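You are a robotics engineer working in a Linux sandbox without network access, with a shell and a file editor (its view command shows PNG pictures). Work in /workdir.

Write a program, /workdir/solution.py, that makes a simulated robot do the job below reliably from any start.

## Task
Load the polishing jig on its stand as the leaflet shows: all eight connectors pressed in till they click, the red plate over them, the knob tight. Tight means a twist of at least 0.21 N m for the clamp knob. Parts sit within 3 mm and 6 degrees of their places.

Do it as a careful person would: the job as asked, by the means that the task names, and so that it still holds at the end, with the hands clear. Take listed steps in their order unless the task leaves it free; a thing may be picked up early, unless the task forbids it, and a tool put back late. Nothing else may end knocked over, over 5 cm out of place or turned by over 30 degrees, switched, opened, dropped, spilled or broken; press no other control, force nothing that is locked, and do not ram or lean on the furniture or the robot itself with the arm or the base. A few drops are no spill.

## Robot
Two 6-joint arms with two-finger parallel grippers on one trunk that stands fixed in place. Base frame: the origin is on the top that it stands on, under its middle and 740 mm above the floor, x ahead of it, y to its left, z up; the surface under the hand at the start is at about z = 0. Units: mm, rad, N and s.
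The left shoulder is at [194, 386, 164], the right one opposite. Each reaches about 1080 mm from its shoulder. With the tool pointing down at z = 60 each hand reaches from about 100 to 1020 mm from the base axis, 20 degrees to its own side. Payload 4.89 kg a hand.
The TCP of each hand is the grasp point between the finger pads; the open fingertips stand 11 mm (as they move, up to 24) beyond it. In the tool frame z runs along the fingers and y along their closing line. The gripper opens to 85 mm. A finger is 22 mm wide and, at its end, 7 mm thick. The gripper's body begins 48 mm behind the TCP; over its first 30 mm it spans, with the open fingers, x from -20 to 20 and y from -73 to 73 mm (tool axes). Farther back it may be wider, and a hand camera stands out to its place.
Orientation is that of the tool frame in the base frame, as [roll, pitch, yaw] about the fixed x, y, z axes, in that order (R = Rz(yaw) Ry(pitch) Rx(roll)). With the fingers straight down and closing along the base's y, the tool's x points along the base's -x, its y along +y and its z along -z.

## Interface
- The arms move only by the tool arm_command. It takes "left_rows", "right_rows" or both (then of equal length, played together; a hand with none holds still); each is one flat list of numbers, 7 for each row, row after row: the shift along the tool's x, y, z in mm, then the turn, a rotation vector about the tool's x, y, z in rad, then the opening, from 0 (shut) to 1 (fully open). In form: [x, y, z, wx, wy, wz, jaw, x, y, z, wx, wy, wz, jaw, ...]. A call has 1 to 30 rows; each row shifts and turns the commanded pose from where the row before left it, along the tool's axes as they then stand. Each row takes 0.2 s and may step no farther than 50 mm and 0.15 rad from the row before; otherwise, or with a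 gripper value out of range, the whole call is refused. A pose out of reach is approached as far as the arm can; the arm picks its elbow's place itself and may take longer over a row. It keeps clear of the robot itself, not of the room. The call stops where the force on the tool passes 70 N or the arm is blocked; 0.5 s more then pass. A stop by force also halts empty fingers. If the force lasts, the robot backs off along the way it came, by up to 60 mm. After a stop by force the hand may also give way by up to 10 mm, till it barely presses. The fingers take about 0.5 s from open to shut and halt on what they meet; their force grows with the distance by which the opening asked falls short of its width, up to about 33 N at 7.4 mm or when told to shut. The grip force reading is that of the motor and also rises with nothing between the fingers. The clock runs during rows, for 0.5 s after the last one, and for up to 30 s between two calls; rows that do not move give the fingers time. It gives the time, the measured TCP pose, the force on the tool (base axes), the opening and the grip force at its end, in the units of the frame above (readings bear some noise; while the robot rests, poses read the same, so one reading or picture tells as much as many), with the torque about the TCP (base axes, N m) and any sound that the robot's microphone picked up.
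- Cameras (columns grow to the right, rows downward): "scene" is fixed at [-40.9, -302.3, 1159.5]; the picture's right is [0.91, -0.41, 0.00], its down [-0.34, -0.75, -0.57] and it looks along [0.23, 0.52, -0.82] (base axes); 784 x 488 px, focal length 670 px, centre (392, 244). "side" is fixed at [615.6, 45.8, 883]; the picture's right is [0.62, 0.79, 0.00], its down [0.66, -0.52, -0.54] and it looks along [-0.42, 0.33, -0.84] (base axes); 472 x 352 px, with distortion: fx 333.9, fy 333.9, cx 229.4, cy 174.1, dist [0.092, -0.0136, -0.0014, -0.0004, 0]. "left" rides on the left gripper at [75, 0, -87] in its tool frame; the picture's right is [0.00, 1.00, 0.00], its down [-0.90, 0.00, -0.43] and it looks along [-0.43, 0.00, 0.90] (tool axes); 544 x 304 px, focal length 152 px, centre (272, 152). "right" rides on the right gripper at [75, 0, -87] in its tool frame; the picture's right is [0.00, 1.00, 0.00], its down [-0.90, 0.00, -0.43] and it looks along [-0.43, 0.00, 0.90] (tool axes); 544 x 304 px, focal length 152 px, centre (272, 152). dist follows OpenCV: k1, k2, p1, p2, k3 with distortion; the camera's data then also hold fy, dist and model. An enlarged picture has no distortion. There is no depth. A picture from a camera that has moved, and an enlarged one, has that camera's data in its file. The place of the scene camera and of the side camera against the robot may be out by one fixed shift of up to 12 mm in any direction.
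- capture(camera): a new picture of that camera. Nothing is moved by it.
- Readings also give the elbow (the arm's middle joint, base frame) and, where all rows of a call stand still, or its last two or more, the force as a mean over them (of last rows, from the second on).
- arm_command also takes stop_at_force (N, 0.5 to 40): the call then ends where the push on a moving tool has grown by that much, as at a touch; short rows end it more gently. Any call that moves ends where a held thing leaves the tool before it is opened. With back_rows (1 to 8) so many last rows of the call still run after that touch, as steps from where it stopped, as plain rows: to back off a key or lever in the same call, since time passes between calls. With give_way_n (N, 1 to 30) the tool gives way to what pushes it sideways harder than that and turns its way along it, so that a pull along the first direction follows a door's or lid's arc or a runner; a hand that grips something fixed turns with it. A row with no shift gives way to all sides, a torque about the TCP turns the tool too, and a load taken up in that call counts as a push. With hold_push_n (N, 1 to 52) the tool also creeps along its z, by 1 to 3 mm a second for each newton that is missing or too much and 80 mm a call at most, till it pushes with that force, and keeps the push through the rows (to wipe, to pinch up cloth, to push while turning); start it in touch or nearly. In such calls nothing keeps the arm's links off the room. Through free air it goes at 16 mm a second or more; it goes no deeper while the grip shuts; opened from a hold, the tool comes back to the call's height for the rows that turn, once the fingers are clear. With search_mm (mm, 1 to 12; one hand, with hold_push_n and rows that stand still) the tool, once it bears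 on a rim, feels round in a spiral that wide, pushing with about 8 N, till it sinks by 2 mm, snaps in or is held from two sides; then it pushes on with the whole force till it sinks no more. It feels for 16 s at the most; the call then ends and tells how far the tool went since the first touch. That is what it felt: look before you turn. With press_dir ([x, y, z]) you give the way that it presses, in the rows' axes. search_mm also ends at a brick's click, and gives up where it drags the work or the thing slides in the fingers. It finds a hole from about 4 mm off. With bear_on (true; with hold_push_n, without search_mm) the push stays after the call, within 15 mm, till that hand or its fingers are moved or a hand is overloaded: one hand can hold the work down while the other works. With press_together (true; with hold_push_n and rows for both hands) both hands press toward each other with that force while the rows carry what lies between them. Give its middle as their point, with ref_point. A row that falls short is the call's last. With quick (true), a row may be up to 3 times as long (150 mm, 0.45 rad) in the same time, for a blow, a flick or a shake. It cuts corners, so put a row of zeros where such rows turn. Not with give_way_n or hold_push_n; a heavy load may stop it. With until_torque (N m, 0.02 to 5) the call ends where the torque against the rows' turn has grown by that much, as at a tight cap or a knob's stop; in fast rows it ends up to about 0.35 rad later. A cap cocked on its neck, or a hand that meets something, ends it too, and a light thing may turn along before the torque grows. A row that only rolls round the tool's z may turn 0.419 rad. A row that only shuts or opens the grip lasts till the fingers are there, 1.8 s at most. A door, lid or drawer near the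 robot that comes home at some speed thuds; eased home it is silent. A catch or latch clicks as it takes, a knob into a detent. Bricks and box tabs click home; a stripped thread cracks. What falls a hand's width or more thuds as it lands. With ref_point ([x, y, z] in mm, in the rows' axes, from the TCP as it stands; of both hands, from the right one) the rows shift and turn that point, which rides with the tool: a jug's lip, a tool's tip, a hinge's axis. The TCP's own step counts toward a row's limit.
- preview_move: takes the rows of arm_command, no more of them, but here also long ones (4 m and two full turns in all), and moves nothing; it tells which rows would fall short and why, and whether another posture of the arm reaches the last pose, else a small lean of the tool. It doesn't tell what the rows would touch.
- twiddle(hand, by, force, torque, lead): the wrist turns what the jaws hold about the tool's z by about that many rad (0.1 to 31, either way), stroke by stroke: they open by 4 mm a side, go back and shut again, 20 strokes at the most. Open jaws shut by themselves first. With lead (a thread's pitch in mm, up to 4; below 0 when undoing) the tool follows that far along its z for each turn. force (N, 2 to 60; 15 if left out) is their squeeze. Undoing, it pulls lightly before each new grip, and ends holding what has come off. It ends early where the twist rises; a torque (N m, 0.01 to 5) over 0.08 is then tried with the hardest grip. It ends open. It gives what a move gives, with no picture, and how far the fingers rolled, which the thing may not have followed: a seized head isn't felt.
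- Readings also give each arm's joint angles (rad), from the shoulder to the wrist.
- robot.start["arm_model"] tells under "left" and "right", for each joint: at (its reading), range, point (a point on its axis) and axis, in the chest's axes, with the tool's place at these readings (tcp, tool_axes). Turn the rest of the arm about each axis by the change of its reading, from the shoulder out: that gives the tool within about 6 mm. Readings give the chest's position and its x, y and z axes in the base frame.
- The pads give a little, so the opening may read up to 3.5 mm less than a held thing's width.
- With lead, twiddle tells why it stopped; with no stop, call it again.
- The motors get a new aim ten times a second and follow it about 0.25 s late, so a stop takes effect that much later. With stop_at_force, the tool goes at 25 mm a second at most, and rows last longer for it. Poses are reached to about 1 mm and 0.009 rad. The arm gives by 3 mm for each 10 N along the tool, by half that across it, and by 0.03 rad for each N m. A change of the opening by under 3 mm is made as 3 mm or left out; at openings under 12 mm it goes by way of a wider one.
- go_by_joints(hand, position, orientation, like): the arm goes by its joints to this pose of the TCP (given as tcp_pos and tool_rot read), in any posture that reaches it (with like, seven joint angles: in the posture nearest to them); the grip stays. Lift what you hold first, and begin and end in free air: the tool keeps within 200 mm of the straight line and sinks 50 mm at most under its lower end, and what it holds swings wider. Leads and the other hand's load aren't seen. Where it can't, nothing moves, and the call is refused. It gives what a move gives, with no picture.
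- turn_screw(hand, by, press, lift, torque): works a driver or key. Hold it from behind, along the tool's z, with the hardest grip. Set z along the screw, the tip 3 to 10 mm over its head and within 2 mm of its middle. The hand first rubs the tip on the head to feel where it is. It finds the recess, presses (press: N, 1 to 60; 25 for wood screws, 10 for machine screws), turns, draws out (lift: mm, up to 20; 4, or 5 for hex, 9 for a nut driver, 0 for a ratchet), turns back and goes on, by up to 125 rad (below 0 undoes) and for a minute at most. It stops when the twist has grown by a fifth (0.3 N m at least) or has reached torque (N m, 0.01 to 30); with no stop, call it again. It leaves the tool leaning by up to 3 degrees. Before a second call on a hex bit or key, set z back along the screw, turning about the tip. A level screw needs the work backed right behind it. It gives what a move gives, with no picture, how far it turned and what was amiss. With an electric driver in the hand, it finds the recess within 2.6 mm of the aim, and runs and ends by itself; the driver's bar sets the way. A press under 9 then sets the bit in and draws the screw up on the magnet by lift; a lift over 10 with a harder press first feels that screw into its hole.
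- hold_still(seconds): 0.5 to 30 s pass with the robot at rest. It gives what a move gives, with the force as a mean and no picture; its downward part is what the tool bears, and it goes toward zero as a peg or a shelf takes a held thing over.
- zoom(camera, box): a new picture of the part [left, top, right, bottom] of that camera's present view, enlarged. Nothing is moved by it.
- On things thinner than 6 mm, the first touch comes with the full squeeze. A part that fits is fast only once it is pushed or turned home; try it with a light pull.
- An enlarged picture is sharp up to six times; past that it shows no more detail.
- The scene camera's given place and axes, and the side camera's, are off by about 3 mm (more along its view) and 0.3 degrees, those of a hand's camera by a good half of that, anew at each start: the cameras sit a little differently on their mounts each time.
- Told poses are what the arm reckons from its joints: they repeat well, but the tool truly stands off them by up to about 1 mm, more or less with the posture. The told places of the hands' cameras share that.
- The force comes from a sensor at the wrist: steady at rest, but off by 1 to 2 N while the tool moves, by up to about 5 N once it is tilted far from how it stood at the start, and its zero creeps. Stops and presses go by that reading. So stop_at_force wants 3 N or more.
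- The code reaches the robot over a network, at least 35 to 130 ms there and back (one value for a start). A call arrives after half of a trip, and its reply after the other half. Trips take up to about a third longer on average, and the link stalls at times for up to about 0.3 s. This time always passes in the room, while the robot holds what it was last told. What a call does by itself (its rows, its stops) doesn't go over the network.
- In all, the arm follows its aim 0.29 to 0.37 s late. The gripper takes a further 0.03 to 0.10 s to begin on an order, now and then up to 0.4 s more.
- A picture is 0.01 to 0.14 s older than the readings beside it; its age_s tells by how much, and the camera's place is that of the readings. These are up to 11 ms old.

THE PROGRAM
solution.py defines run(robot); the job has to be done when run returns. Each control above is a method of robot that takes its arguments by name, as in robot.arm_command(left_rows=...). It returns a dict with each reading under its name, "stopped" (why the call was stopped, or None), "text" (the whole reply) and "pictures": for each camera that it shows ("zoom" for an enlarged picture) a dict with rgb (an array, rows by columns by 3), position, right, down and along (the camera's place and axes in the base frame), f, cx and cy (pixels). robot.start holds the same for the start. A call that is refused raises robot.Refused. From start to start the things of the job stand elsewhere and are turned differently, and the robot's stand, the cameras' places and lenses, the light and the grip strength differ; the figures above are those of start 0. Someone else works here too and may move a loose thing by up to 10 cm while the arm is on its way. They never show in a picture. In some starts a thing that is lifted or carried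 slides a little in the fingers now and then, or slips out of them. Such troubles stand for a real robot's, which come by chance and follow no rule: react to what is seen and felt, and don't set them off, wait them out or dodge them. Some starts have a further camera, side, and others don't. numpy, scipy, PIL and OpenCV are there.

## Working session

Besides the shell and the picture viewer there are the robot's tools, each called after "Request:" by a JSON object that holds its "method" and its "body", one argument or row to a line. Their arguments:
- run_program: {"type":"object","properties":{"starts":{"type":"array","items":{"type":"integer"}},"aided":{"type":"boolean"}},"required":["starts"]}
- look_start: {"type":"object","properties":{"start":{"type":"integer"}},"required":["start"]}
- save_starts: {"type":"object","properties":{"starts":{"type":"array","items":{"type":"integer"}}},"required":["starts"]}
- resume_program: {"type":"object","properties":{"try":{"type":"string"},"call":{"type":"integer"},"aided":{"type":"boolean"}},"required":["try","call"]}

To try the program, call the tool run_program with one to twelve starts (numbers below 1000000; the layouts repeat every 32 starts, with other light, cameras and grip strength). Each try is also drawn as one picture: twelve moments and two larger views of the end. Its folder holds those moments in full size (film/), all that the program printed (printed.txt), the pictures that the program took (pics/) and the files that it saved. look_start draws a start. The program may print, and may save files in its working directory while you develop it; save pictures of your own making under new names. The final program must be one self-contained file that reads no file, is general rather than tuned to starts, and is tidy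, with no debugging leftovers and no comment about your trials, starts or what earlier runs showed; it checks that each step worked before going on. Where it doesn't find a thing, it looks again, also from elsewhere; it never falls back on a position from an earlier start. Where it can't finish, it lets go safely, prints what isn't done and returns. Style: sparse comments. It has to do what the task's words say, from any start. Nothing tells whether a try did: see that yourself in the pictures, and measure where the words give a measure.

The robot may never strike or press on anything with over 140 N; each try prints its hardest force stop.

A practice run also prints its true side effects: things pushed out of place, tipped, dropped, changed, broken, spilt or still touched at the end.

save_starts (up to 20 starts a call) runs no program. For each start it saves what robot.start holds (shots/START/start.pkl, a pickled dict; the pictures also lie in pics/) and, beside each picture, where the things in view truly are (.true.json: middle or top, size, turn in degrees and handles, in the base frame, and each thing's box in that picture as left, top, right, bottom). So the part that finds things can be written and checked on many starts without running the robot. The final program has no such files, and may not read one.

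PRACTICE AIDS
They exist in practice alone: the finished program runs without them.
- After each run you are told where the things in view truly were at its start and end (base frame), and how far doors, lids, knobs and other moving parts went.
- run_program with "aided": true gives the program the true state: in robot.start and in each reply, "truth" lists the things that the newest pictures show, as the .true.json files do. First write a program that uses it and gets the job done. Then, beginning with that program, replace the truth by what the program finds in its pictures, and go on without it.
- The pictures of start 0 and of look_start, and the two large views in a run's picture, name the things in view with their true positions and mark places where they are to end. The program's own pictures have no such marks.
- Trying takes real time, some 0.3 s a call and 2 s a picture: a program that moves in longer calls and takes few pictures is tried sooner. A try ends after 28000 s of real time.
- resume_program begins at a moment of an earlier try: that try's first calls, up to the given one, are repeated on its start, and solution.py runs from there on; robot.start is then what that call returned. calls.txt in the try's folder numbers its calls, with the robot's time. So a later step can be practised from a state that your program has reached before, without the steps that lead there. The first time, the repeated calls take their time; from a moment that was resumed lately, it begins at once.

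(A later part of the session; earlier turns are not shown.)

```bash
cd /workdir && sed -n 1020,1500p solution.py
```

```text
            crop = [int(round(v)) for v in (*(middle - half), *(middle + half))]
            picture = self.robot.zoom(camera=self.name, box=crop)["pictures"]["zoom"]
        # The camera's told pose is steadier than the tool's, but off it by a fixed amount.
        told = told_frame(picture)
        self.camera_errors.append(step_between(told, self.tcp @ CAMERA_MOUNT))
        self.tcp = nudged(told, np.median(self.camera_errors, 0)) @ inv(CAMERA_MOUNT)
        return View(picture, self.tcp @ self.mount, [(gripper(round(self.opening)), self.tcp @ SIDEWAYS)])

    def calibrate(self):
        """Finds how the camera sits on the hand from where it sees the open fingers."""
        self.grip(FULL_OPENING)
        view = self.look(apply(self.tcp, [[11, 54, 18], [11, -54, -20], [-11, 0, 0]]))
        view.blind = []
        pads, T = pad_faces(self.opening), self.tcp @ pose([0, 0, 0], turn([PI / 2, 0, 0]))
        loose = (3, 3, 3, 0, 0, 0)
        tries = [fit([view], pads, shifted(T, z=z), (), 6, 0, loose) for z in (-4, -2, 0, 2, 4)]
        best = fit([view], pads, max(tries, key=lambda f: f.score).T, (), 0, 0, loose)
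        if best.score > max(0.6, self.calibration):
            self.calibration = best.score
            self.mount = pose(-apply(inv(self.tcp), best.T[:3, 3])) @ self.mount


# ---------------------------------------------------------------- choosing how to hold a part

TRAVEL = 106.0
LEANS = (0, 0.1, -0.1, 0.2, -0.2, 0.3, -0.3, 0.4, -0.4, 0.5, -0.5, 0.65, -0.65)


@dataclass
class Grip:
    """holds are poses of the tool on a part; each may be turned about the part's axis in so many turns."""
    shape: Shape
    width: int
    slack: int
    turns: int
    symmetry: int
    holds: list

    @property
    def opening(self):
        return self.width + self.slack + 2

    def tool(self, i, n):
        return upright(0, 0, 0, i * 2 * PI / self.turns) @ self.holds[n]


def pinch(width, height, depth, lean, aside=0.0):
    """Pinches a part at a height on its axis, that deep in the pads and that far off their middle."""
    return downward(0, 0, height, 0, lean) @ pose([aside, 0, depth - fingertips(width)])


def pinches(width, height, depth, lowest, leans=LEANS):
    """A pinch for each lean, raised till the pads stay above lowest."""
    return [pinch(width, max(height, lowest + depth * np.cos(lean) + 11 * abs(np.sin(lean))), depth, lean)
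            for lean in leans]


def flanks(height, lean, roll=0.0):
    """Pinches of a lying connector, the pads just clear of what it lies on."""
    past_axis = 3.2 - 11 * abs(np.cos(lean)) - 8 * abs(roll)
    tool = shifted(upright(0, 0, 0, roll) @ pinch(9, height, 0, lean), x=np.sign(lean) * past_axis)
    return [shifted(tool, y=y) for y in (0, 2, -2)]


def endwise(yaw, lean, aside):
    """Pinches a lying connector by its two ends."""
    height = 11 * abs(np.sin(lean)) - aside * np.sin(lean) - 3.2
    return inv(LYING) @ downward(0, 0, height, yaw, lean) @ pose([aside, 0, -fingertips(CONNECTOR_LENGTH)])


LYING = pose([-CONNECTOR_LENGTH / 2, 0, 0], turn([0, PI / 2, 0]))
OFF_CENTRE = [pinch(9, 23, 6, side * lean, side * 5) for lean in (0.26, 0.3, 0.34) for side in (1, -1)]
GRIPS = dict(jig=Grip(jig_with(()), 18, 10, 24, 2, pinches(18, 27, 7, 11)),
             connector=Grip(CONNECTOR, 9, 5, 4, 2, pinches(9, 23, 6, 12.5) + OFF_CENTRE),
             plate=Grip(PLATE, 28, 10, 24, 8, pinches(28, 16, 8, 7.5)),
             knob=Grip(KNOB, 30, 10, 48, 48, pinches(30, 14, 8.5, 4, (*LEANS, 0.8, -0.8, 0.95, -0.95))))
KNOB_FLIPPED = pose([0, 0, KNOB_TOP], turn([PI, 0, 0]))
KNOB_SIDES = [upright(0, 0, 15.2, k * PI / 4) @ pose([-13, 0, 0], turn([0, PI / 2, 0])) for k in range(8)]
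REGRIPS = {name: Grip(grip.shape, grip.width, 8, 24, 24, [T @ pose([0, 0, z]) for z in (0, -4) for T in grip.holds])
           for name, grip in GRIPS.items() if name != "connector"}
REGRIPS["knob"].holds += pinches(30, 13.5, 8.5, 1.5, (1.25, -1.25, PI / 2, -PI / 2))
REGRIPS["knob"].holds += [KNOB_FLIPPED @ T for T in pinches(30, 8, 8.5, 1.5, (0.65, -0.65, 0.8, -0.8, 0.95, -0.95))]
ON_BOOT = Grip(CONNECTOR, 0, 0, 8, 8, [pinch(0, CONNECTOR_LENGTH + 3, 0, lean) for lean in LEANS[:9]])
RAISING = Grip(CONNECTOR, 9, 5, 2, 2, pinches(9, 20, 6, 3) + [
    tool for lean in (0.85, 1, 1.1, 1.2, 1.3) for tool in flanks(12.5, lean)])
BY_BOOT = Grip(CONNECTOR, 7, 7, 12, 12, [tool for height in (24, 33, 42) for tool in pinches(7, height, 5, 3)])
MOVING = Grip(CONNECTOR, 9, 5, 2, 2, [
    tool for height, side, lean in product((13, 24, 0), (1, -1), (0, 0.25, -0.25, 0.5, -0.5))
    for tool in flanks(height, side * (PI / 2 + lean))])
ASKEW = Grip(CONNECTOR, 9, 5, 2, 2, [
    tool for height, side, lean, roll in
    product((13, 24, 0, 36, 46), (1, -1), (0, 0.3, -0.3, 0.6, -0.6, 0.9), (0, 0.3, -0.3))
    for tool in flanks(height, side * (PI / 2 + lean), roll)])
ENDWISE = Grip(CONNECTOR, 55, 8, 2, 2, [
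    endwise(yaw, lean, aside) for yaw, lean, aside in
    product((PI / 2, -PI / 2), (0, 0.25, -0.25, 0.5, -0.5), (0, 3.5, -3.5, 7, -7))
    if (11 - aside * np.sign(lean)) * abs(lean) < 2.5])


def backed(tool, height):
    """The tool raised by a height, square to its closing line."""
    way = [0, 0, 1] - tool[2, 1] * tool[:3, 1]
    return shifted(tool, *height * way / max(0.5, way[2]))


def hover(tool, part):
    return backed(tool, max(TRAVEL - part[2, 3], 35))


class Site:
    """A pose of a part among other things, and what each way to hold it there costs each hand.

    With like, only the holds that work best at that other site are weighed.
    """

    def __init__(self, bench, grip, T, things, key=None, like=None):
        self.grip, self.T, self.key = grip, T, key
        self.cost = {hand: np.full((grip.turns, len(grip.holds)), np.inf) for hand in bench.hands}
        for i, n in product(range(grip.turns), like.best_holds() if like else range(len(grip.holds))):
            tool = self.tool(i, n)
            strains = [hand.strain(tool) + hand.strain(hover(tool, T)) / 2 for hand in bench.hands]
            if min(strains) == np.inf:
                continue
            room = min(clearance(tool, grip.width, things),
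                       clearance(tool, grip.width + grip.slack, [*things, (grip.shape, T)]))
            common = tilt_of(tool) / 2 + 0.08 * max(0, 3 - room) + bench.crowding(tool)
            for hand, strain in zip(bench.hands, strains):
                if room > 0.5 and (tilt_of(tool) < 0.7 or bench.room_to_lean(hand, tool)):
                    self.cost[hand][i, n] = common + strain + hand.squeeze(tool, grip.opening) / 10

    def tool(self, i, n):
        return self.T @ self.grip.tool(i, n)

    def least(self):
        return min(cost.min() for cost in self.cost.values())

    def best_holds(self):
        return {n for cost in self.cost.values() for n in cost.min(0).argsort()[:6] if cost[:, n].min() < 10}


@dataclass
class Plan:
    """grasp is the tool's pose on the part, spin the part's turn from its target's pose."""
    hand: Hand
    source: Site
    target: Site
    grasp: np.ndarray
    spin: np.ndarray


def cheapest(hand, sources, targets):
    """(cost, source, its turn, target, its turn, hold) of the best way from a source to a target."""
    best = (np.inf,)
    for a, b in product(sources, targets):
        if a.grip is not b.grip:
            continue
        i, j = np.indices((a.grip.turns,) * 2)
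        alike = (i - j) * a.grip.symmetry % a.grip.turns == 0
        costs = np.where(alike[..., None], a.cost[hand][:, None] + b.cost[hand], np.inf)
        if costs.min() < best[0]:
            i, j, n = np.unravel_index(costs.argmin(), costs.shape)
            best = (costs.min(), a, i, b, j, n)
    return best


# ---------------------------------------------------------------- what is known of the bench

BENCH_LOW, BENCH_HIGH, BENCH_CELL = (-80, -640), (640, 960), 5
BENCH = plan_grid(BENCH_LOW, BENCH_HIGH, BENCH_CELL)
BULK = np.array([[75, 0, -100, 35], [0, 0, -70, 65], [0, 0, -160, 50], [0, 0, -242, 65]])
FLAT = (3, 3, 1, 0, 0, 0.3)
RECOGNISED = dict(stand=0.85, jig=0.62, plate=0.62, holder=0.45, knob=0.45)


@dataclass
class Seat:
    """A part's pose on a base; it meets the rim that much higher, and counts as in from within.

    force is the push to find the way in, firm the push to click, twist the turn that it may be tried with.
    """
    base: str
    T: np.ndarray
    rim: float
    within: float
    force: float
    firm: float = 0.0
    twist: float = 0.0


KNOB_ENTRY, THREAD = 7.0, 7.2
SEATS = dict(jig=Seat("stand", pose([0, 0, STAND_FLOOR]), STAND_TOP - STAND_FLOOR, 4, 9),
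             plate=Seat("jig", pose([0, 0, POST_TOP]), STUD_TOP - POST_TOP, 2.5, 9, twist=0.03),
             knob=Seat("jig", pose([0, 0, STUD_TOP - KNOB_ENTRY]), KNOB_ENTRY, 4, 5))
PORT_SEATS = [Seat("jig", pose([*p, PORT_FLOOR]), PORT_TOP - PORT_FLOOR, 6, 14, 30) for p in PORTS]


class Bench:
    def __init__(self, robot):
        self.robot = robot
        self.hands = [Hand(robot, "left"), Hand(robot, "right")]
        self.active = None
        self.where, self.handled = {}, set()
        self.sockets, self.ports, self.strays = EIGHT, (), []
        self.bare = np.zeros(BENCH.shape[:2], bool)
        self.room = np.zeros(BENCH.shape[:2])

    def shape(self, name):
        if name == "jig":
            return jig_with(self.ports)
        return holder_with(self.sockets) if name == "holder" else PARTS[name].shape

    def things(self, but=None, stray=None):
        parts = [(self.shape(name), T) for name, T in self.where.items() if name != but]
        return parts + [(CONNECTOR, T) for T in self.strays if T is not stray]

    def seat_pose(self, name):
        return self.where[SEATS[name].base] @ SEATS[name].T

    def use(self, hand, *places):
        """Makes room for a hand to work at the places."""
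        for arm in self.hands:
            arm.mind(np.vstack([np.zeros(3), *(apply(T, shape.skeleton) for shape, T in self.things())]))
        track = np.vstack([np.linspace(hand.shoulder[:2], T[:2, 3], 12) for T in (hand.tcp, *places)])
        next(other for other in self.hands if other is not hand).keep_off(track)
        self.active = hand

    def note_bare(self, view):
        layer, covered = flatten(view, view.maps["mat"], BENCH, 0)
        self.bare |= covered & (layer > 0.6)
        self.map_room()
        return view

    def map_room(self):
        free = self.bare.copy()
        for name, T in self.where.items():
            free |= norm(BENCH - T[:2, 3], axis=2) < PARTS[name].radius + 10
        free = cv2.medianBlur(free.astype(np.uint8), 5)
        self.room = BENCH_CELL * (distance_transform_edt(free) - distance_transform_edt(1 - free))

    def room_at(self, points):
        """How far the points lie inside the ground on which nothing unknown stands."""
        i, j = np.rint((points[..., :2] - BENCH_LOW) / BENCH_CELL).astype(int).T
        return self.room[np.clip(j, 0, len(self.room) - 1), np.clip(i, 0, self.room.shape[1] - 1)]

    def crowding(self, tool):
        """How deep the hand's bulk reaches in over unknown things, such as the leaflets."""
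        points = apply(tool, BULK[:, :3])
        feared = np.minimum(300, 3 * (BULK[:, 3] - self.room_at(points)))
        return max(0, (feared - points[:, 2]).max()) / 800

    def room_to_lean(self, hand, tool):
        """Whether a far-leant hand has its wrist over open mat."""
        _, azimuth, _, _, height = hand.posture(tool)
        points = apply(tool, [[0, 0, -160], [0, 0, -TOOL_LENGTH], [0, 0, -TOOL_LENGTH]])[:, :2]
        points[2] -= WRIST_LINK * np.array([np.cos(azimuth), np.sin(azimuth)])
        parts = [norm(points - T[:2, 3], axis=1).min() - PARTS[name].radius for name, T in self.where.items()]
        return self.room_at(points).min() > 70 and (height > 170 or min(parts) > 60)

    def scene(self):
        return self.note_bare(View(self.robot.capture(camera="scene")["pictures"]["scene"]))

    def overlook(self, T, hands=None):
        """Brings a hand high over a place, its camera facing it; None if neither can."""
        options = []
        for hand, swing, out in product(hands or self.hands, (0, 1.2, -1.2), (40, -40, 120)):
            reach = gap(T, pose(hand.shoulder))
            tool = hand.lookout(reach + out, hand.bearing(T[:3, 3]), swing)
            cost = gap(tool @ CAMERA_MOUNT, T) + reach / 5 + 100 * (hand is not self.active)
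            options.append((cost, hand, tool))
        for _, hand, tool in sorted(options, key=lambda option: option[0])[:12]:
            self.use(hand, tool)
            if hand.way_to(tool):
                hand.go(tool)
                if hand.calibration < 0.9:
                    hand.calibrate()
                return hand
        return None

    def prepare(self, hand, near):
        if not hand.calibration:
            self.overlook(near, [hand])

    def views_round(self, place, radius):
        """Enlarged pictures of a place, each from as different a side as the hands can reach."""
        options, sides = [], []
        for hand, out, aside, yaw in product(self.hands, (150, 75, 0, -75), (0, 130, -130, 220, -220), (0, 1.2, -1.2)):
            reach = norm(place[:2] - hand.shoulder[:2])
            tool = hand.lookout(reach + out, hand.bearing(place) + aside / max(reach, 220), yaw)
            ray = (tool @ CAMERA_MOUNT)[:3, 3] - place
            across, down, along = apply(inv(tool @ CAMERA_MOUNT), place)
            ray /= norm(ray)
            if hand.strain(tool) < 0.5 and ray[2] > 0.8 and abs(across) < along and -0.8 < down / along < 0.05:
                options.append((hand, tool, ray, abs(yaw) / 30 + 0.2 * (hand is not self.active) - ray[2] / 4))
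        for _ in range(min(12, len(options))):
            merit = [min([0.55, *(norm(side - ray) for side in sides)]) - cost for _, _, ray, cost in options]
            hand, tool, ray, _ = options.pop(np.argmax(merit))
            self.use(hand, tool)
            if hand.way_to(tool):
                hand.go(tool)
                sides.append(ray)
                if not hand.calibration:
                    hand.calibrate()
                yield hand.look(place + list(product((-radius, radius), (-radius, radius), (-20, 30))))

    def outlooks(self):
        """Ever more wide pictures: from the fixed camera, then from the hands."""
        yield self.scene()
        for y in (400, 0, -300, 750):
            if hand := self.overlook(upright(280, y, 0)):
                hand.grip(FULL_OPENING)
                yield self.note_bare(hand.look())
                yield self.scene()

    def match(self, view, name, T, reach=5.0, swing=0.1):
        loose = FLAT if name != "knob" else (3, 3, 0, 0, 0, 0)
        found = fit([view], self.shape(name), T, self.things(name), reach, swing * (name != "knob"), loose)
        found.score *= min(1, found.count / 40)
        return found

    def close_look(self, hand, name, T):
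        corners = apply(T, self.shape(name).corners)
        return hand.look(np.vstack([corners + [6, 6, 0], corners - [6, 6, 0]]))

    def inspect(self, name, guess):
        """Looks for a part from above a guess at its place."""
        part, hand = PARTS[name], self.overlook(guess)
        if hand is None:
            return None
        wide = self.note_bare(hand.look())
        for _, T in spot(wide, part, guess[:2, 3] - 70, guess[:2, 3] + 70, 2):
            if self.taken(name, T):
                continue
            view = self.close_look(hand, name, T)
            T = next((T for _, T in spot(view, part, T[:2, 3] - 15, T[:2, 3] + 15, 1)), T)
            yaws = (0, -PI / 12, PI / 12) if name == "plate" else (0,)
            found = max((self.match(view, name, T @ upright(0, 0, 0, yaw), 6, 0.14) for yaw in yaws),
                        key=lambda f: f.score)
            if found.score > (0.45 if name == "holder" else 0.55):
                return found.T
        return None

    def inspect_all_round(self, name, guess):
        """Looks for a part that may have fallen, and so may lie any way up or on other things."""
        part, near = PARTS[name], np.r_[guess[:2, 3], 20]
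        views = list(islice(self.views_round(near, part.radius + 50), 3))
        if len(views) < 2:
            return None
        found = fit_tumbled(views, part, self.shape(name), near, self.things(), self.seat_pose(name))
        if found.score < 0.55 or found.count < 70:
            return None
        if found.T[2, 2] < np.cos(2 / part.radius):
            return found.T
        if name == "knob" and found.T[2, 3] < -3.5:
            return upright(*found.T[:2, 3], 0) @ KNOB_FLIPPED
        return upright(*found.T[:3, 3], yaw_of(found.T))

    def taken(self, name, T):
        return any(gap(T, other) < min(PARTS[key].radius, 55) for key, other in self.where.items() if key != name)

    def guesses(self, name, known):
        """Where a part may be, the likeliest places first."""
        if known is not None:
            yield known
        elif name in self.handled:
            yield self.active.tcp
        part = PARTS[name]
        for view in self.outlooks():
            yield from [T for score, T in spot(view, part, (-20, -520), (560, 900), 6)
                        if score > 0.15 and not self.taken(name, T) and self.room_at(T[:2, 3]) > -part.radius - 20][:3]

    def find(self, name):
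        known = self.where.pop(name, None)
        inspect = self.inspect_all_round if name in self.handled else self.inspect
        T = next((T for guess in self.guesses(name, known) if (T := inspect(name, guess)) is not None), None)
        if T is None:
            raise Failed(f"the {name} can't be found")
        if known is not None and abs(wrap(yaw_of(T) - yaw_of(known))) > PI / 2:
            T = T @ upright(0, 0, 0, PI)
        self.where[name] = T
        self.map_room()

    def confirm(self, hand, name):
        """Measures a part anew from where the hand is; False if it isn't where it was."""
        found = self.match(self.close_look(hand, name, self.where[name]), name, self.where[name], 4, 0.05)
        there = found.score > RECOGNISED[name]
        if there:
            self.where[name] = found.T
        return there

    def plan(self, sources, targets, dearest=12.0):
        """The cheapest way from a source to a target that the arm confirms it can go, or None."""
        confirmed = set()
        for _ in range(200):
            ways = [(cheapest(hand, sources, targets), hand) for hand in self.hands]
            way, hand = min(ways, key=lambda w: w[0][0] + 0.25 * (w[1] is not self.active))
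            if way[0] > dearest:
                return None
            _, a, i, b, j, n = way
            self.use(hand, a.T, b.T)
            for site, k in ((b, j), (a, i)):
                hold = (hand, site, k, n)
                if hold not in confirmed and not hand.can_work(site.tool(k, n), site.T, site.grip.opening):
                    site.cost[hand][k, n] = np.inf
                    site.cost[hand][:, n] += 0.03
                    site.cost[hand] += 0.02
                    break
                confirmed.add(hold)
            else:
                spin = upright(0, 0, 0, (j - i) * 2 * PI / a.grip.turns)
                return Plan(hand, a, b, a.grip.tool(i, n), spin)
        return None


# ---------------------------------------------------------------- taking and placing

FEELERS = np.vstack([[0, 0], [0, 0], circle(0.9, 6), circle(1.8, 10, 0.3)])
# How freely each part may sit in the fingers, and the score from which a fit is sure.
IN_HAND = dict(jig=((2, 2, 1, 0.05, 0.05, 0.1), 0.8), plate=((2, 2, 1, 0.05, 0.05, 0.1), 0.93),
               knob=((2, 2, 1, 0.03, 0.03, 0), 0.7), connector=((2, 2, 0.5, 0.02, 0.02, 0), 0.55))


def beats(found, best):
    """Whether a fit explains clearly more edges than the best so far, or misses at most half as many."""
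    return ((found.score > best.score + 0.15 and found.score * found.count > 1.3 * best.score * best.count)
            or (1 - found.score < (1 - best.score) / 2 and found.count > 0.9 * best.count))


def measure_load(view, tool, load, things):
    """The load's pose in the tool's frame; where it isn't seen as it was, other ways to sit are tried."""
    loose, sure = IN_HAND[load.name]
    pads = tool @ pose([0, 0, fingertips(load.grip.width) - 6])

    def trial(T):
        found = fit([view], load.grip.shape, T, things, 3, 0.07 * bool(loose[5]), loose)
        found.score *= found.count > 30
        return found

    def turned(T):
        return [T @ upright(0, 0, 0, angle) for angle in (0.13, -0.13, 0.26, -0.26, 0.39) if loose[5]]

    def sunk(T):
        return [shifted(T, z=-depth) for depth in (4, 8, 12, 16, 20)]

    def tipped(T):
        return [pads @ pose([0, 0, 0], turn([0, angle, 0])) @ inv(pads) @ T
                for angle in (0.12, -0.12, 0.24, -0.24, 0.36, -0.36)]

    def as_taken(T):
        return [tool @ inv(load.home) @ load.origin]

    start = tool @ load.held
    best = trial(start)
    for others in (as_taken, turned, sunk, tipped, turned):
        if best.score < sure:
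            found = max(map(trial, others(start)), key=lambda f: f.score, default=best)
            if beats(found, best):
                best, start = found, found.T
    if best.score < 0.55:
        return load.held
    seen = inv(tool) @ best.T
    if load.name == "connector":
        tip = step_between(load.held, seen)[4]
        return pose(seen[:3, 3] * [1, 0, 1], turn([0, tip * (abs(tip) > 0.05), 0]) @ load.held[:3, :3])
    return seen


class Handling(Bench):
    def pick(self, plan, name, T):
        """Grips the part at T."""
        hand, grip = plan.hand, plan.source.grip
        tool = T @ plan.grasp
        hand.grip(grip.opening)
        hand.move(hover(tool, T))
        if not (hand.move(backed(tool, 4), step=5, stop_at_force=8) and hand.move(tool)):
            raise Setback(f"the fingers met something on the way to the {name}")
        hand.grip(0)
        hand.rest()
        held = inv(hand.tcp) @ T
        held[1, 3] = 0
        if abs(hand.opening - grip.width + 0.5) > 2:
            self.let_go(hand, grip)
```

```bash
cd /workdir && sed -n 1500,2000p solution.py
```

```text
            self.let_go(hand, grip)
            raise Setback(f"the fingers missed the {name}")
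        hand.aim, hand.load, hand.sounds = hand.tcp, Load(name, grip, held, hand.tcp, T), []

    def fetch(self, plan, name):
        plan.hand.go(hover(plan.source.T @ plan.grasp, plan.source.T))
        if not self.confirm(plan.hand, name):
            raise Setback(f"the {name} has moved")
        self.pick(plan, name, self.where[name])
        self.handled.add(name)
        del self.where[name]

    def carry(self, hand, place):
        """Lifts the load and brings it over a place."""
        hand.move(shifted(hand.aim, z=12), step=4)
        hand.move(hover(hand.aim, hand.aim @ hand.load.held), step=20)
        hand.go(hover(place @ inv(hand.load.held), place))

    def see_load(self, hand):
        corners = apply(hand.aim @ hand.load.held, hand.load.grip.shape.corners)
        view = hand.look(np.vstack([corners + 6, corners - [6, 6, 14]]))
        hand.check_hold()
        hand.load.held = measure_load(view, hand.tcp, hand.load, self.things())

    def feel_in(self, hand, seat, spin):
        """Lowers the load into its seat, trying round about while it stands on the rim or jams."""
        load, place = hand.load, self.where[seat.base] @ seat.T @ spin
        must_click = bool(seat.firm)
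        for (x, y), side in zip(FEELERS, cycle((0, 0, 1, -1))):
            self.see_load(hand)
            zero, goal = hand.force, shifted(place, x, y) @ upright(0, 0, 0, side * seat.twist) @ inv(load.held)
            above = shifted(goal, z=hand.aim[2, 3] - goal[2, 3])
            if not (clearance(goal, load.grip.width, self.things()) > -2.5
                    and hand.can_follow([above, shifted(goal, z=-2)]) and hand.move(above, step=5)):
                raise Setback(f"the {load.name} has shifted too far in the fingers")
            hand.move(shifted(goal, z=min(seat.rim + 2.5, hand.aim[2, 3] - goal[2, 3])), step=5, stop_at_force=6)
            reached = hand.press(goal, seat.force, zero)
            left = reached[2, 3] - goal[2, 3]
            if seat.firm and not hand.clicked() and abs(left - seat.rim) > 2:
                reached = hand.press(shifted(reached, z=-left), seat.firm, zero, shifted(place, z=seat.rim / 2)[:3, 3])
                left = reached[2, 3] - goal[2, 3]
            if hand.clicked() or (left < seat.within and (not must_click or hand.is_held_back(zero))):
                return
            must_click &= left >= seat.within
            height = np.clip(left, FERRULE, seat.rim) if abs(left - seat.rim) > 1.5 else left
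            load.held = inv(reached) @ shifted(reached @ load.held, z=height - left)
            hand.move(shifted(reached, z=seat.rim - height + 5), step=3)
        raise Setback(f"the {load.name} doesn't go into its place")

    def let_go(self, hand, grip):
        hand.grip(grip.width + grip.slack)
        hand.move(shifted(hand.aim, z=25), step=8)
        hand.rise(150)

    def put_back(self, hand):
        """Sets the load down where it was taken, and lets go once it stands."""
        load = hand.load
        hand.move(hover(hand.aim, hand.aim @ load.held), step=10)
        hand.go(hover(load.home, load.origin))
        hand.rest()
        zero = hand.force
        hand.move(shifted(load.home, z=12), step=5, stop_at_force=6)
        hand.press(load.home, 9, zero)
        self.let_go(hand, load.grip)

    def free_hand(self):
        """Leaves the working hand empty and clear of the parts."""
        hand = self.active
        if hand is None:
            return
        with suppress(Setback):
            if hand.load:
                self.put_back(hand)
        with suppress(Setback):
            if hand.load:
                hand.move(shifted(hand.aim, z=-hand.aim[2, 3]), step=5, stop_at_force=5)
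                self.let_go(hand, hand.load.grip)
        hand.rise(200)


# ---------------------------------------------------------------- recovering a dropped connector

SPARE = 2.5


def standing(T):
    return T[2, 2] > np.cos(STANDING)


class Recovery(Handling):
    def socket(self, k):
        return self.where["holder"] @ pose([*SOCKETS[k], SOCKET_FLOOR])

    def port(self, k):
        return self.where["jig"] @ PORT_SEATS[k].T

    def missing(self):
        return 8 - len(self.sockets) - len(self.ports) - len(self.strays)

    def odd_blue(self, view):
        known = [*map(self.socket, self.sockets), *map(self.port, self.ports), *self.strays]
        return OddBlue(view, known, self.things())

    def searching_looks(self):
        for name in ("jig", "holder"):
            if hand := self.overlook(self.where[name]):
                yield hand.look(self.where[name][:3, 3] + list(product((-150, 150), (-150, 150), (0,))))
        yield from self.outlooks()

    def find_strays(self):
        self.find("holder")
        for name in {"plate", "knob"} - set(self.where):
            with suppress(Failed):
                self.find(name)
        middle = (self.where["jig"][:3, 3] + self.where["holder"][:3, 3]) / 2
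        for view in self.searching_looks():
            blobs = self.odd_blue(view).blobs()
            blobs = blobs[self.room_at(blobs) > -15]
            for near in sorted(blobs, key=lambda point: norm(point - middle))[:3]:
                self.locate_stray(near)
                if not self.missing():
                    return

    def locate_stray(self, near):
        sights = []
        for view in islice(self.views_round(near, 50), 5):
            sight = self.odd_blue(view)
            sights += [sight] * any(norm(sight.blobs() - near, axis=1) < 60)
            if len(sights) == 3:
                break
        if len(sights) < 2:
            return
        found = fit_stray(sights, near)
        T = settled(found.T, self.things())
        if found.score < 0.6:
            return
        for k in EIGHT if tilt_of(found.T) < 0.25 else ():
            if k not in self.sockets and gap(T, self.socket(k)) < 3.5 and T[2, 3] < SOCKET_FLOOR + 5:
                self.sockets = tuple(sorted({*self.sockets, k}))
                return
        self.strays.append(T)

    def free_spots(self, radius=40):
        """Places on the open mat near the stand, as it looks now."""
        stand = self.where["stand"]
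        hand = self.overlook(stand)
        mat = np.zeros_like(self.bare)
        for view in [self.scene(), *([self.note_bare(hand.look())] if hand else [])]:
            layer, covered = flatten(view, view.maps["mat"], BENCH, 0)
            mat |= covered & (layer > 0.6)
        room = BENCH_CELL * distance_transform_edt(mat)
        merit = np.minimum(room, 100) - norm(BENCH - stand[:2, 3], axis=2) / 12
        for hand in self.hands:
            room[norm(BENCH - hand.shoulder[:2], axis=2) < 240] = 0
        spots = []
        while len(spots) < 8 and (room > radius).any():
            spots.append(BENCH[room > radius][merit[room > radius].argmax()])
            room[norm(BENCH - spots[-1], axis=2) < 70] = 0
        return spots

    def lay_flat(self, name):
        """Sets a part that lies awry down on the open mat; the knob may have to go on its side first."""
        grip, others = REGRIPS[name], self.things(name)
        source = Site(self, grip, self.where[name], others)
        spots = [upright(*spot, SPARE) for spot in self.free_spots(max(40, PARTS[name].radius + 5))]
        uprights = [Site(self, grip, P, others) for P in spots]
        plan = self.plan([source], uprights)
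        if plan is None and name == "knob":
            beds = [Site(self, grip, P @ side, others) for P in spots[:4] for side in KNOB_SIDES]
            plan = self.plan([source], [bed for bed in beds if self.cost_between(bed, uprights) < 2.2])
        if plan is None:
            raise Setback(f"neither arm can bring the {name} to its place")
        self.prepare(plan.hand, source.T)
        self.fetch(plan, name)
        self.where[name] = self.set_aside(plan)

    def cost_between(self, source, targets):
        return min(cheapest(hand, [source], targets)[0] for hand in self.hands)

    def set_aside(self, plan):
        hand, place = plan.hand, plan.target.T @ plan.spin
        self.carry(hand, place)
        hand.lower(shifted(place @ inv(hand.load.held), z=-SPARE - 4))
        self.let_go(hand, plan.source.grip)
        return place

    def plan_righting(self, T):
        """A way to stand a stray connector up on the open mat, or else to lay it where that can be done."""
        others, lifted = self.things(stray=T), shifted(T, z=SPARE)
        spots = [upright(*spot, SPARE, k * PI / 4) for k, spot in product(range(8), self.free_spots())]
        if standing(T):
            return self.plan([Site(self, BY_BOOT, T, others)], [Site(self, BY_BOOT, P, others) for P in spots[:4]])
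        uprights = [Site(self, RAISING, P, others) for P in spots[:len(spots) // 2]]
        if plan := self.plan([Site(self, RAISING, lifted, others)], uprights, 2.2):
            return plan
        beds = [Site(self, RAISING, P @ shifted(LYING, z=4.2), others) for P in spots]
        beds.sort(key=lambda bed: self.cost_between(bed, uprights))
        for grip, dearest in ((MOVING, 1.5), (ENDWISE, 1.5), (ASKEW, 6), (ENDWISE, 6)):
            source = Site(self, grip, lifted, others)
            targets = [Site(self, grip, bed.T, others, like=source) for bed in beds[:20]]
            if plan := self.plan([source], targets, dearest):
                return plan
        return None

    def right_stray(self, T):
        plan = self.plan_righting(T)
        if plan is None:
            return False
        hand, grip = plan.hand, plan.source.grip
        self.prepare(hand, T)
        hand.grip(grip.opening)
        hand.go(hover(T @ plan.grasp, T))
        T, zero = self.confirm_stray(hand, T), hand.force
        hand.move(hover(T @ plan.grasp, T))
        hand.lower(shifted(T @ plan.grasp, z=0 if standing(T) else -3))
        hand.play([shifted(hand.aim, z=fingertips(grip.width) - fingertips(hand.jaw))])
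        hand.grip(0)
        hand.rest()
        if not -6.5 < hand.opening - grip.width < 3.5:
            self.let_go(hand, grip)
            raise Setback("the fingers missed the dropped connector")
        hand.aim, hand.load = hand.tcp, Load("connector", grip, inv(plan.grasp), hand.tcp, T)
        if not self.sticks_in_port(hand, T, zero):
            self.locate_stray(self.set_aside(plan)[:3, 3])
        return True

    def sticks_in_port(self, hand, T, zero):
        """Whether the stray in the fingers is fast in a port; if so, it is pressed home there."""
        port = min(EIGHT, key=lambda k: gap(T, self.port(k)))
        if port in self.ports or gap(T, self.port(port)) > 5 or not hand.is_held_back(zero):
            return False
        self.let_go(hand, hand.load.grip)
        self.push_home(port)
        return True

    def confirm_stray(self, hand, T):
        """Measures a stray anew from where the hand is, and counts it as taken."""
        self.strays = [P for P in self.strays if P is not T]
        corners = apply(T, CONNECTOR.corners)
        view = hand.look(np.vstack([corners + 12, corners - 12]))
        found = fit([view], CONNECTOR, T, self.things(), 4, 0.05, (3, 3, 0, 0, 0, 0.05))
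        return found.T if found.score > 0.5 and found.count > 30 else T

    def push_home(self, port):
        """Presses on a connector's boot with the shut fingers."""
        site = Site(self, ON_BOOT, self.port(port), self.things())
        plan = self.plan([site], [site])
        if plan is None:
            raise Setback("a connector hasn't clicked, and neither arm can press it")
        hand, tool = plan.hand, site.T @ plan.grasp
        hand.go(hover(tool, site.T))
        hand.grip(0)
        hand.rest()
        zero, hand.sounds = hand.force, []
        hand.move(shifted(tool, z=6), step=5, stop_at_force=6)
        reached = hand.press(shifted(tool, z=-3), 50, zero, site.T[:3, 3])
        hand.rise(150)
        if not hand.clicked() and not -6 < reached[2, 3] - tool[2, 3] < -3.8:
            raise Setback("a connector doesn't click")
        self.ports = tuple(sorted({*self.ports, port}))


# ---------------------------------------------------------------- the job

# The knob is tight after that many readings over that twist; a weak grip slips before the higher ones.
TIGHT = {0.35: 1, 0.26: 6, 0.225: 24}


class Job(Recovery):
    def in_place(self, name):
        offset = inv(self.seat_pose(name)) @ self.where[name]
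        askew = abs(wrap(yaw_of(offset), 2 * PI / GRIPS[name].symmetry))
        return (norm(offset[:2, 3]) < 3 and -THREAD - 3 < offset[2, 3] < SEATS[name].within
                and offset[2, 2] > np.cos(0.07) and askew < 0.1)

    def bring(self, name):
        """Puts a part into its seat and keeps hold of it; gives the hand."""
        grip, seat, others = GRIPS[name], SEATS[name], self.things(name)
        source, target = (Site(self, grip, T, others) for T in (self.where[name], self.seat_pose(name)))
        plan = self.plan([source], [target])
        if plan is None:
            self.lay_flat(name)
            raise Setback(f"the {name} had to be set down on its way")
        hand = plan.hand
        self.prepare(hand, target.T)
        hand.go(hover(target.T @ plan.spin @ plan.grasp, target.T))
        if not self.confirm(hand, seat.base) and seat.base == "jig":
            self.overlook(target.T, [hand])
            if not self.confirm(hand, "jig"):
                self.load_jig()
                raise Setback("the jig has moved")
        self.fetch(plan, name)
        self.carry(hand, self.seat_pose(name) @ plan.spin)
        self.feel_in(hand, seat, plan.spin)
        self.where[name] = self.seat_pose(name) @ plan.spin
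        return hand

    def set_down(self, name):
        self.find(name)
        if not self.in_place(name):
            hand = self.bring(name)
            self.let_go(hand, GRIPS[name])
            if not (self.confirm(hand, name) and self.in_place(name)):
                raise Setback(f"the {name} isn't in its place")

    def load_jig(self):
        if "stand" not in self.where:
            self.find("stand")
        self.set_down("jig")

    def load_plate(self):
        self.set_down("plate")

    def load_connector(self):
        if "holder" not in self.where:
            self.find("holder")
        if self.missing():
            self.find_strays()
        if len(self.ports) == 8 or any(self.right_stray(T) for T in self.strays if not standing(T)):
            return
        plan = self.plan_connector()
        if plan is None:
            if not any(map(self.right_stray, filter(standing, self.strays))):
                raise Setback("no connector can be brought to a free port")
            return
        hand, port, grip = plan.hand, plan.target.key, GRIPS["connector"]
        self.prepare(hand, plan.source.T)
        hand.go(hover(plan.source.T @ plan.grasp, plan.source.T))
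        if plan.source.key is None:
            T, zero = self.confirm_stray(hand, plan.source.T), hand.force
            self.pick(plan, "connector", T)
            if self.sticks_in_port(hand, T, zero):
                return
            if (hand.opening > 8.45) != (abs(plan.grasp[0, 1]) > 0.7):
                self.let_go(hand, grip)
                self.strays.append(T @ upright(0, 0, 0, PI / 2))
                return
        elif self.confirm(hand, "holder"):
            self.sockets = without(self.sockets, plan.source.key)
            self.pick(plan, "connector", self.socket(plan.source.key))
        else:
            self.find("holder")
            raise Setback("the holder has moved")
        self.carry(hand, plan.target.T @ plan.spin)
        if not self.confirm(hand, "jig"):
            self.free_hand()
            self.load_jig()
            raise Setback("the jig has moved")
        self.feel_in(hand, PORT_SEATS[port], plan.spin)
        self.let_go(hand, grip)
        if hand.clicked():
            self.ports = tuple(sorted({*self.ports, port}))
        else:
            self.push_home(port)

    def plan_connector(self):
        """The most awkward free port comes first, and so does a connector that stands astray."""
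        grip, holder = GRIPS["connector"], self.where["holder"]
        in_holder = [Site(self, grip, self.socket(k),
                          [*self.things("holder"), (holder_with(without(self.sockets, k)), holder)], k)
                     for k in self.sockets]
        for T in [*filter(standing, self.strays), None]:
            others = self.things(stray=T)
            sources = in_holder if T is None else [Site(self, grip, T, others)]
            targets = [Site(self, grip, self.port(k), others, k) for k in EIGHT
                       if k not in self.ports and all(P is T or gap(P, self.port(k)) > 12 for P in self.strays)]
            for target in sorted(targets, key=lambda site: -site.least()):
                if plan := self.plan(sources, [target]):
                    return plan
        return None

    def load_knob(self):
        grip = GRIPS["knob"]
        self.find("knob")
        hand = None if self.in_place("knob") else self.bring("knob")
        if hand is None or tilt_of(hand.aim) > 0.25:
            hand = self.take_knob_upright(hand)
        self.tighten(hand, hand.aim, pose((hand.aim @ hand.load.held)[:3, 3]))
        self.let_go(hand, grip)
        self.where["knob"] = self.where["jig"] @ pose([0, 0, POST_TOP + HUB_TOP])
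        if not self.confirm(hand, "knob"):
            raise Setback("the knob isn't in its place")

    def take_knob_upright(self, hand):
        """Grips the knob on its stud anew, with the hand as straight as it can be."""
        grip, knob = GRIPS["knob"], self.where["knob"]
        if hand:
            self.let_go(hand, grip)
        site = Site(self, grip, knob, self.things("knob"))
        plan = self.plan([site], [site])
        if plan is None:
            raise Setback("neither arm can turn the knob")
        self.prepare(plan.hand, knob)
        plan.hand.go(hover(knob @ plan.grasp, knob))
        self.confirm(plan.hand, "jig")
        self.pick(plan, "knob", pose([*self.where["jig"][:2, 3], knob[2, 3]], knob[:3, :3]))
        return plan.hand

    def stroke_range(self, hand, at):
        """The widest span of turns about the stud, from and to, that the arm can make."""
        def free(angle):
            tool = at(angle, -THREAD)
            return hand.strain(tool) < hand.strain(at(0)) + 0.6 and clearance(tool, 39, self.things("knob")) > 0.5

        steps = 0.15 * np.arange(1, 20)
        back, on = (np.cumprod([free(side * a) for a in steps]).sum() for side in (-1, 1))
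        while back + on >= 2:
            if back + on <= 20:
                path = [at(a, -THREAD) for a in 0.15 * np.r_[np.linspace(0, on, 9), np.linspace(on, -back, 15)]]
                if hand.can_follow(path):
                    return -0.15 * back, 0.15 * on
            back, on = (back - 1, on) if back > on else (back, on - 1)
        raise Failed("the arm has no room to turn the knob")

    def tighten(self, hand, start, axis):
        def at(angle, z=0.0):
            return axis @ upright(0, 0, z, -angle) @ inv(axis) @ start

        def arc(a, b):
            return [at(angle, sunk) for angle in np.linspace(a, b, int(abs(b - a) / 0.14) + 2)[1:]]

        def angle_now():
            return middle + wrap(angles_of(start)[0] - angles_of(hand.tcp)[0] - middle)

        def reading():
            hand.rest()
            return hand.torque[2] + np.cross(hand.tcp[:3, 3] - axis[:3, 3], hand.force)[2] / 1000

        def twist():
            return np.mean([reading() for _ in range(3)])

        hand.load = None
        first, last = self.stroke_range(hand, at)
        middle, turned, sunk, angle, felt = (first + last) / 2, 0.0, 0.0, 0.0, []
        for _ in range(150):
            free = (max(felt, default=0) < min(TIGHT)
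                    and (last - angle < 0.1 or hand.play(arc(angle, last), until_torque=0.12)))
            turned += angle_now() - angle
            sunk = -min(THREAD, PITCH * turned / (2 * PI))
            hand.grip(39)
            hand.move(*arc(angle_now(), first))
            angle = first
            if free:
                if turned > 2 * PI * (THREAD / PITCH + 4):
                    raise Failed("the knob doesn't get tight")
                hand.grip(0)
                continue
            zero = twist()
            hand.grip(0)
            twists = [0.0]
            while max(twists) < max(TIGHT) and angle < last and (max(twists) > 0.1 or angle < first + 1.2):
                angle += 0.08
                hand.play([at(angle, sunk)])
                twists.append(twist() - zero)
            turned += angle - first
            felt += twists
            if any(sum(t >= level for t in felt) >= count for level, count in TIGHT.items()):
                return
        raise Failed("the knob doesn't get tight")

    def attempt(self, step):
        for _ in range(12):
            try:
                return step()
            except Setback as setback:
                reason = setback
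                self.free_hand()
                self.strays = []
        raise reason

    def load_connectors(self):
        for _ in range(30):
            self.attempt(self.load_connector)
            if len(self.ports) == 8:
                return
        raise Failed("a dropped connector can't be stood up")


def without(keys, key):
    return tuple(k for k in keys if k != key)


def run(robot):
    job = Job(robot)
    steps = [("the jig on its stand", lambda: job.attempt(job.load_jig)),
             ("all eight connectors pressed in", job.load_connectors),
             ("the red plate over them", lambda: job.attempt(job.load_plate)),
             ("the knob tight", lambda: job.attempt(job.load_knob))]
    try:
        for hand in job.hands:
            hand.rise(HIGH)
        while steps:
            steps[0][1]()
            del steps[0]
        print("The jig is loaded and its knob is tight.")
    except Exception as reason:
        print(f"Stopped: {reason}. Not done: {', '.join(name for name, _ in steps)}.")
    with suppress(Failed, robot.Refused):
        job.free_hand()
```

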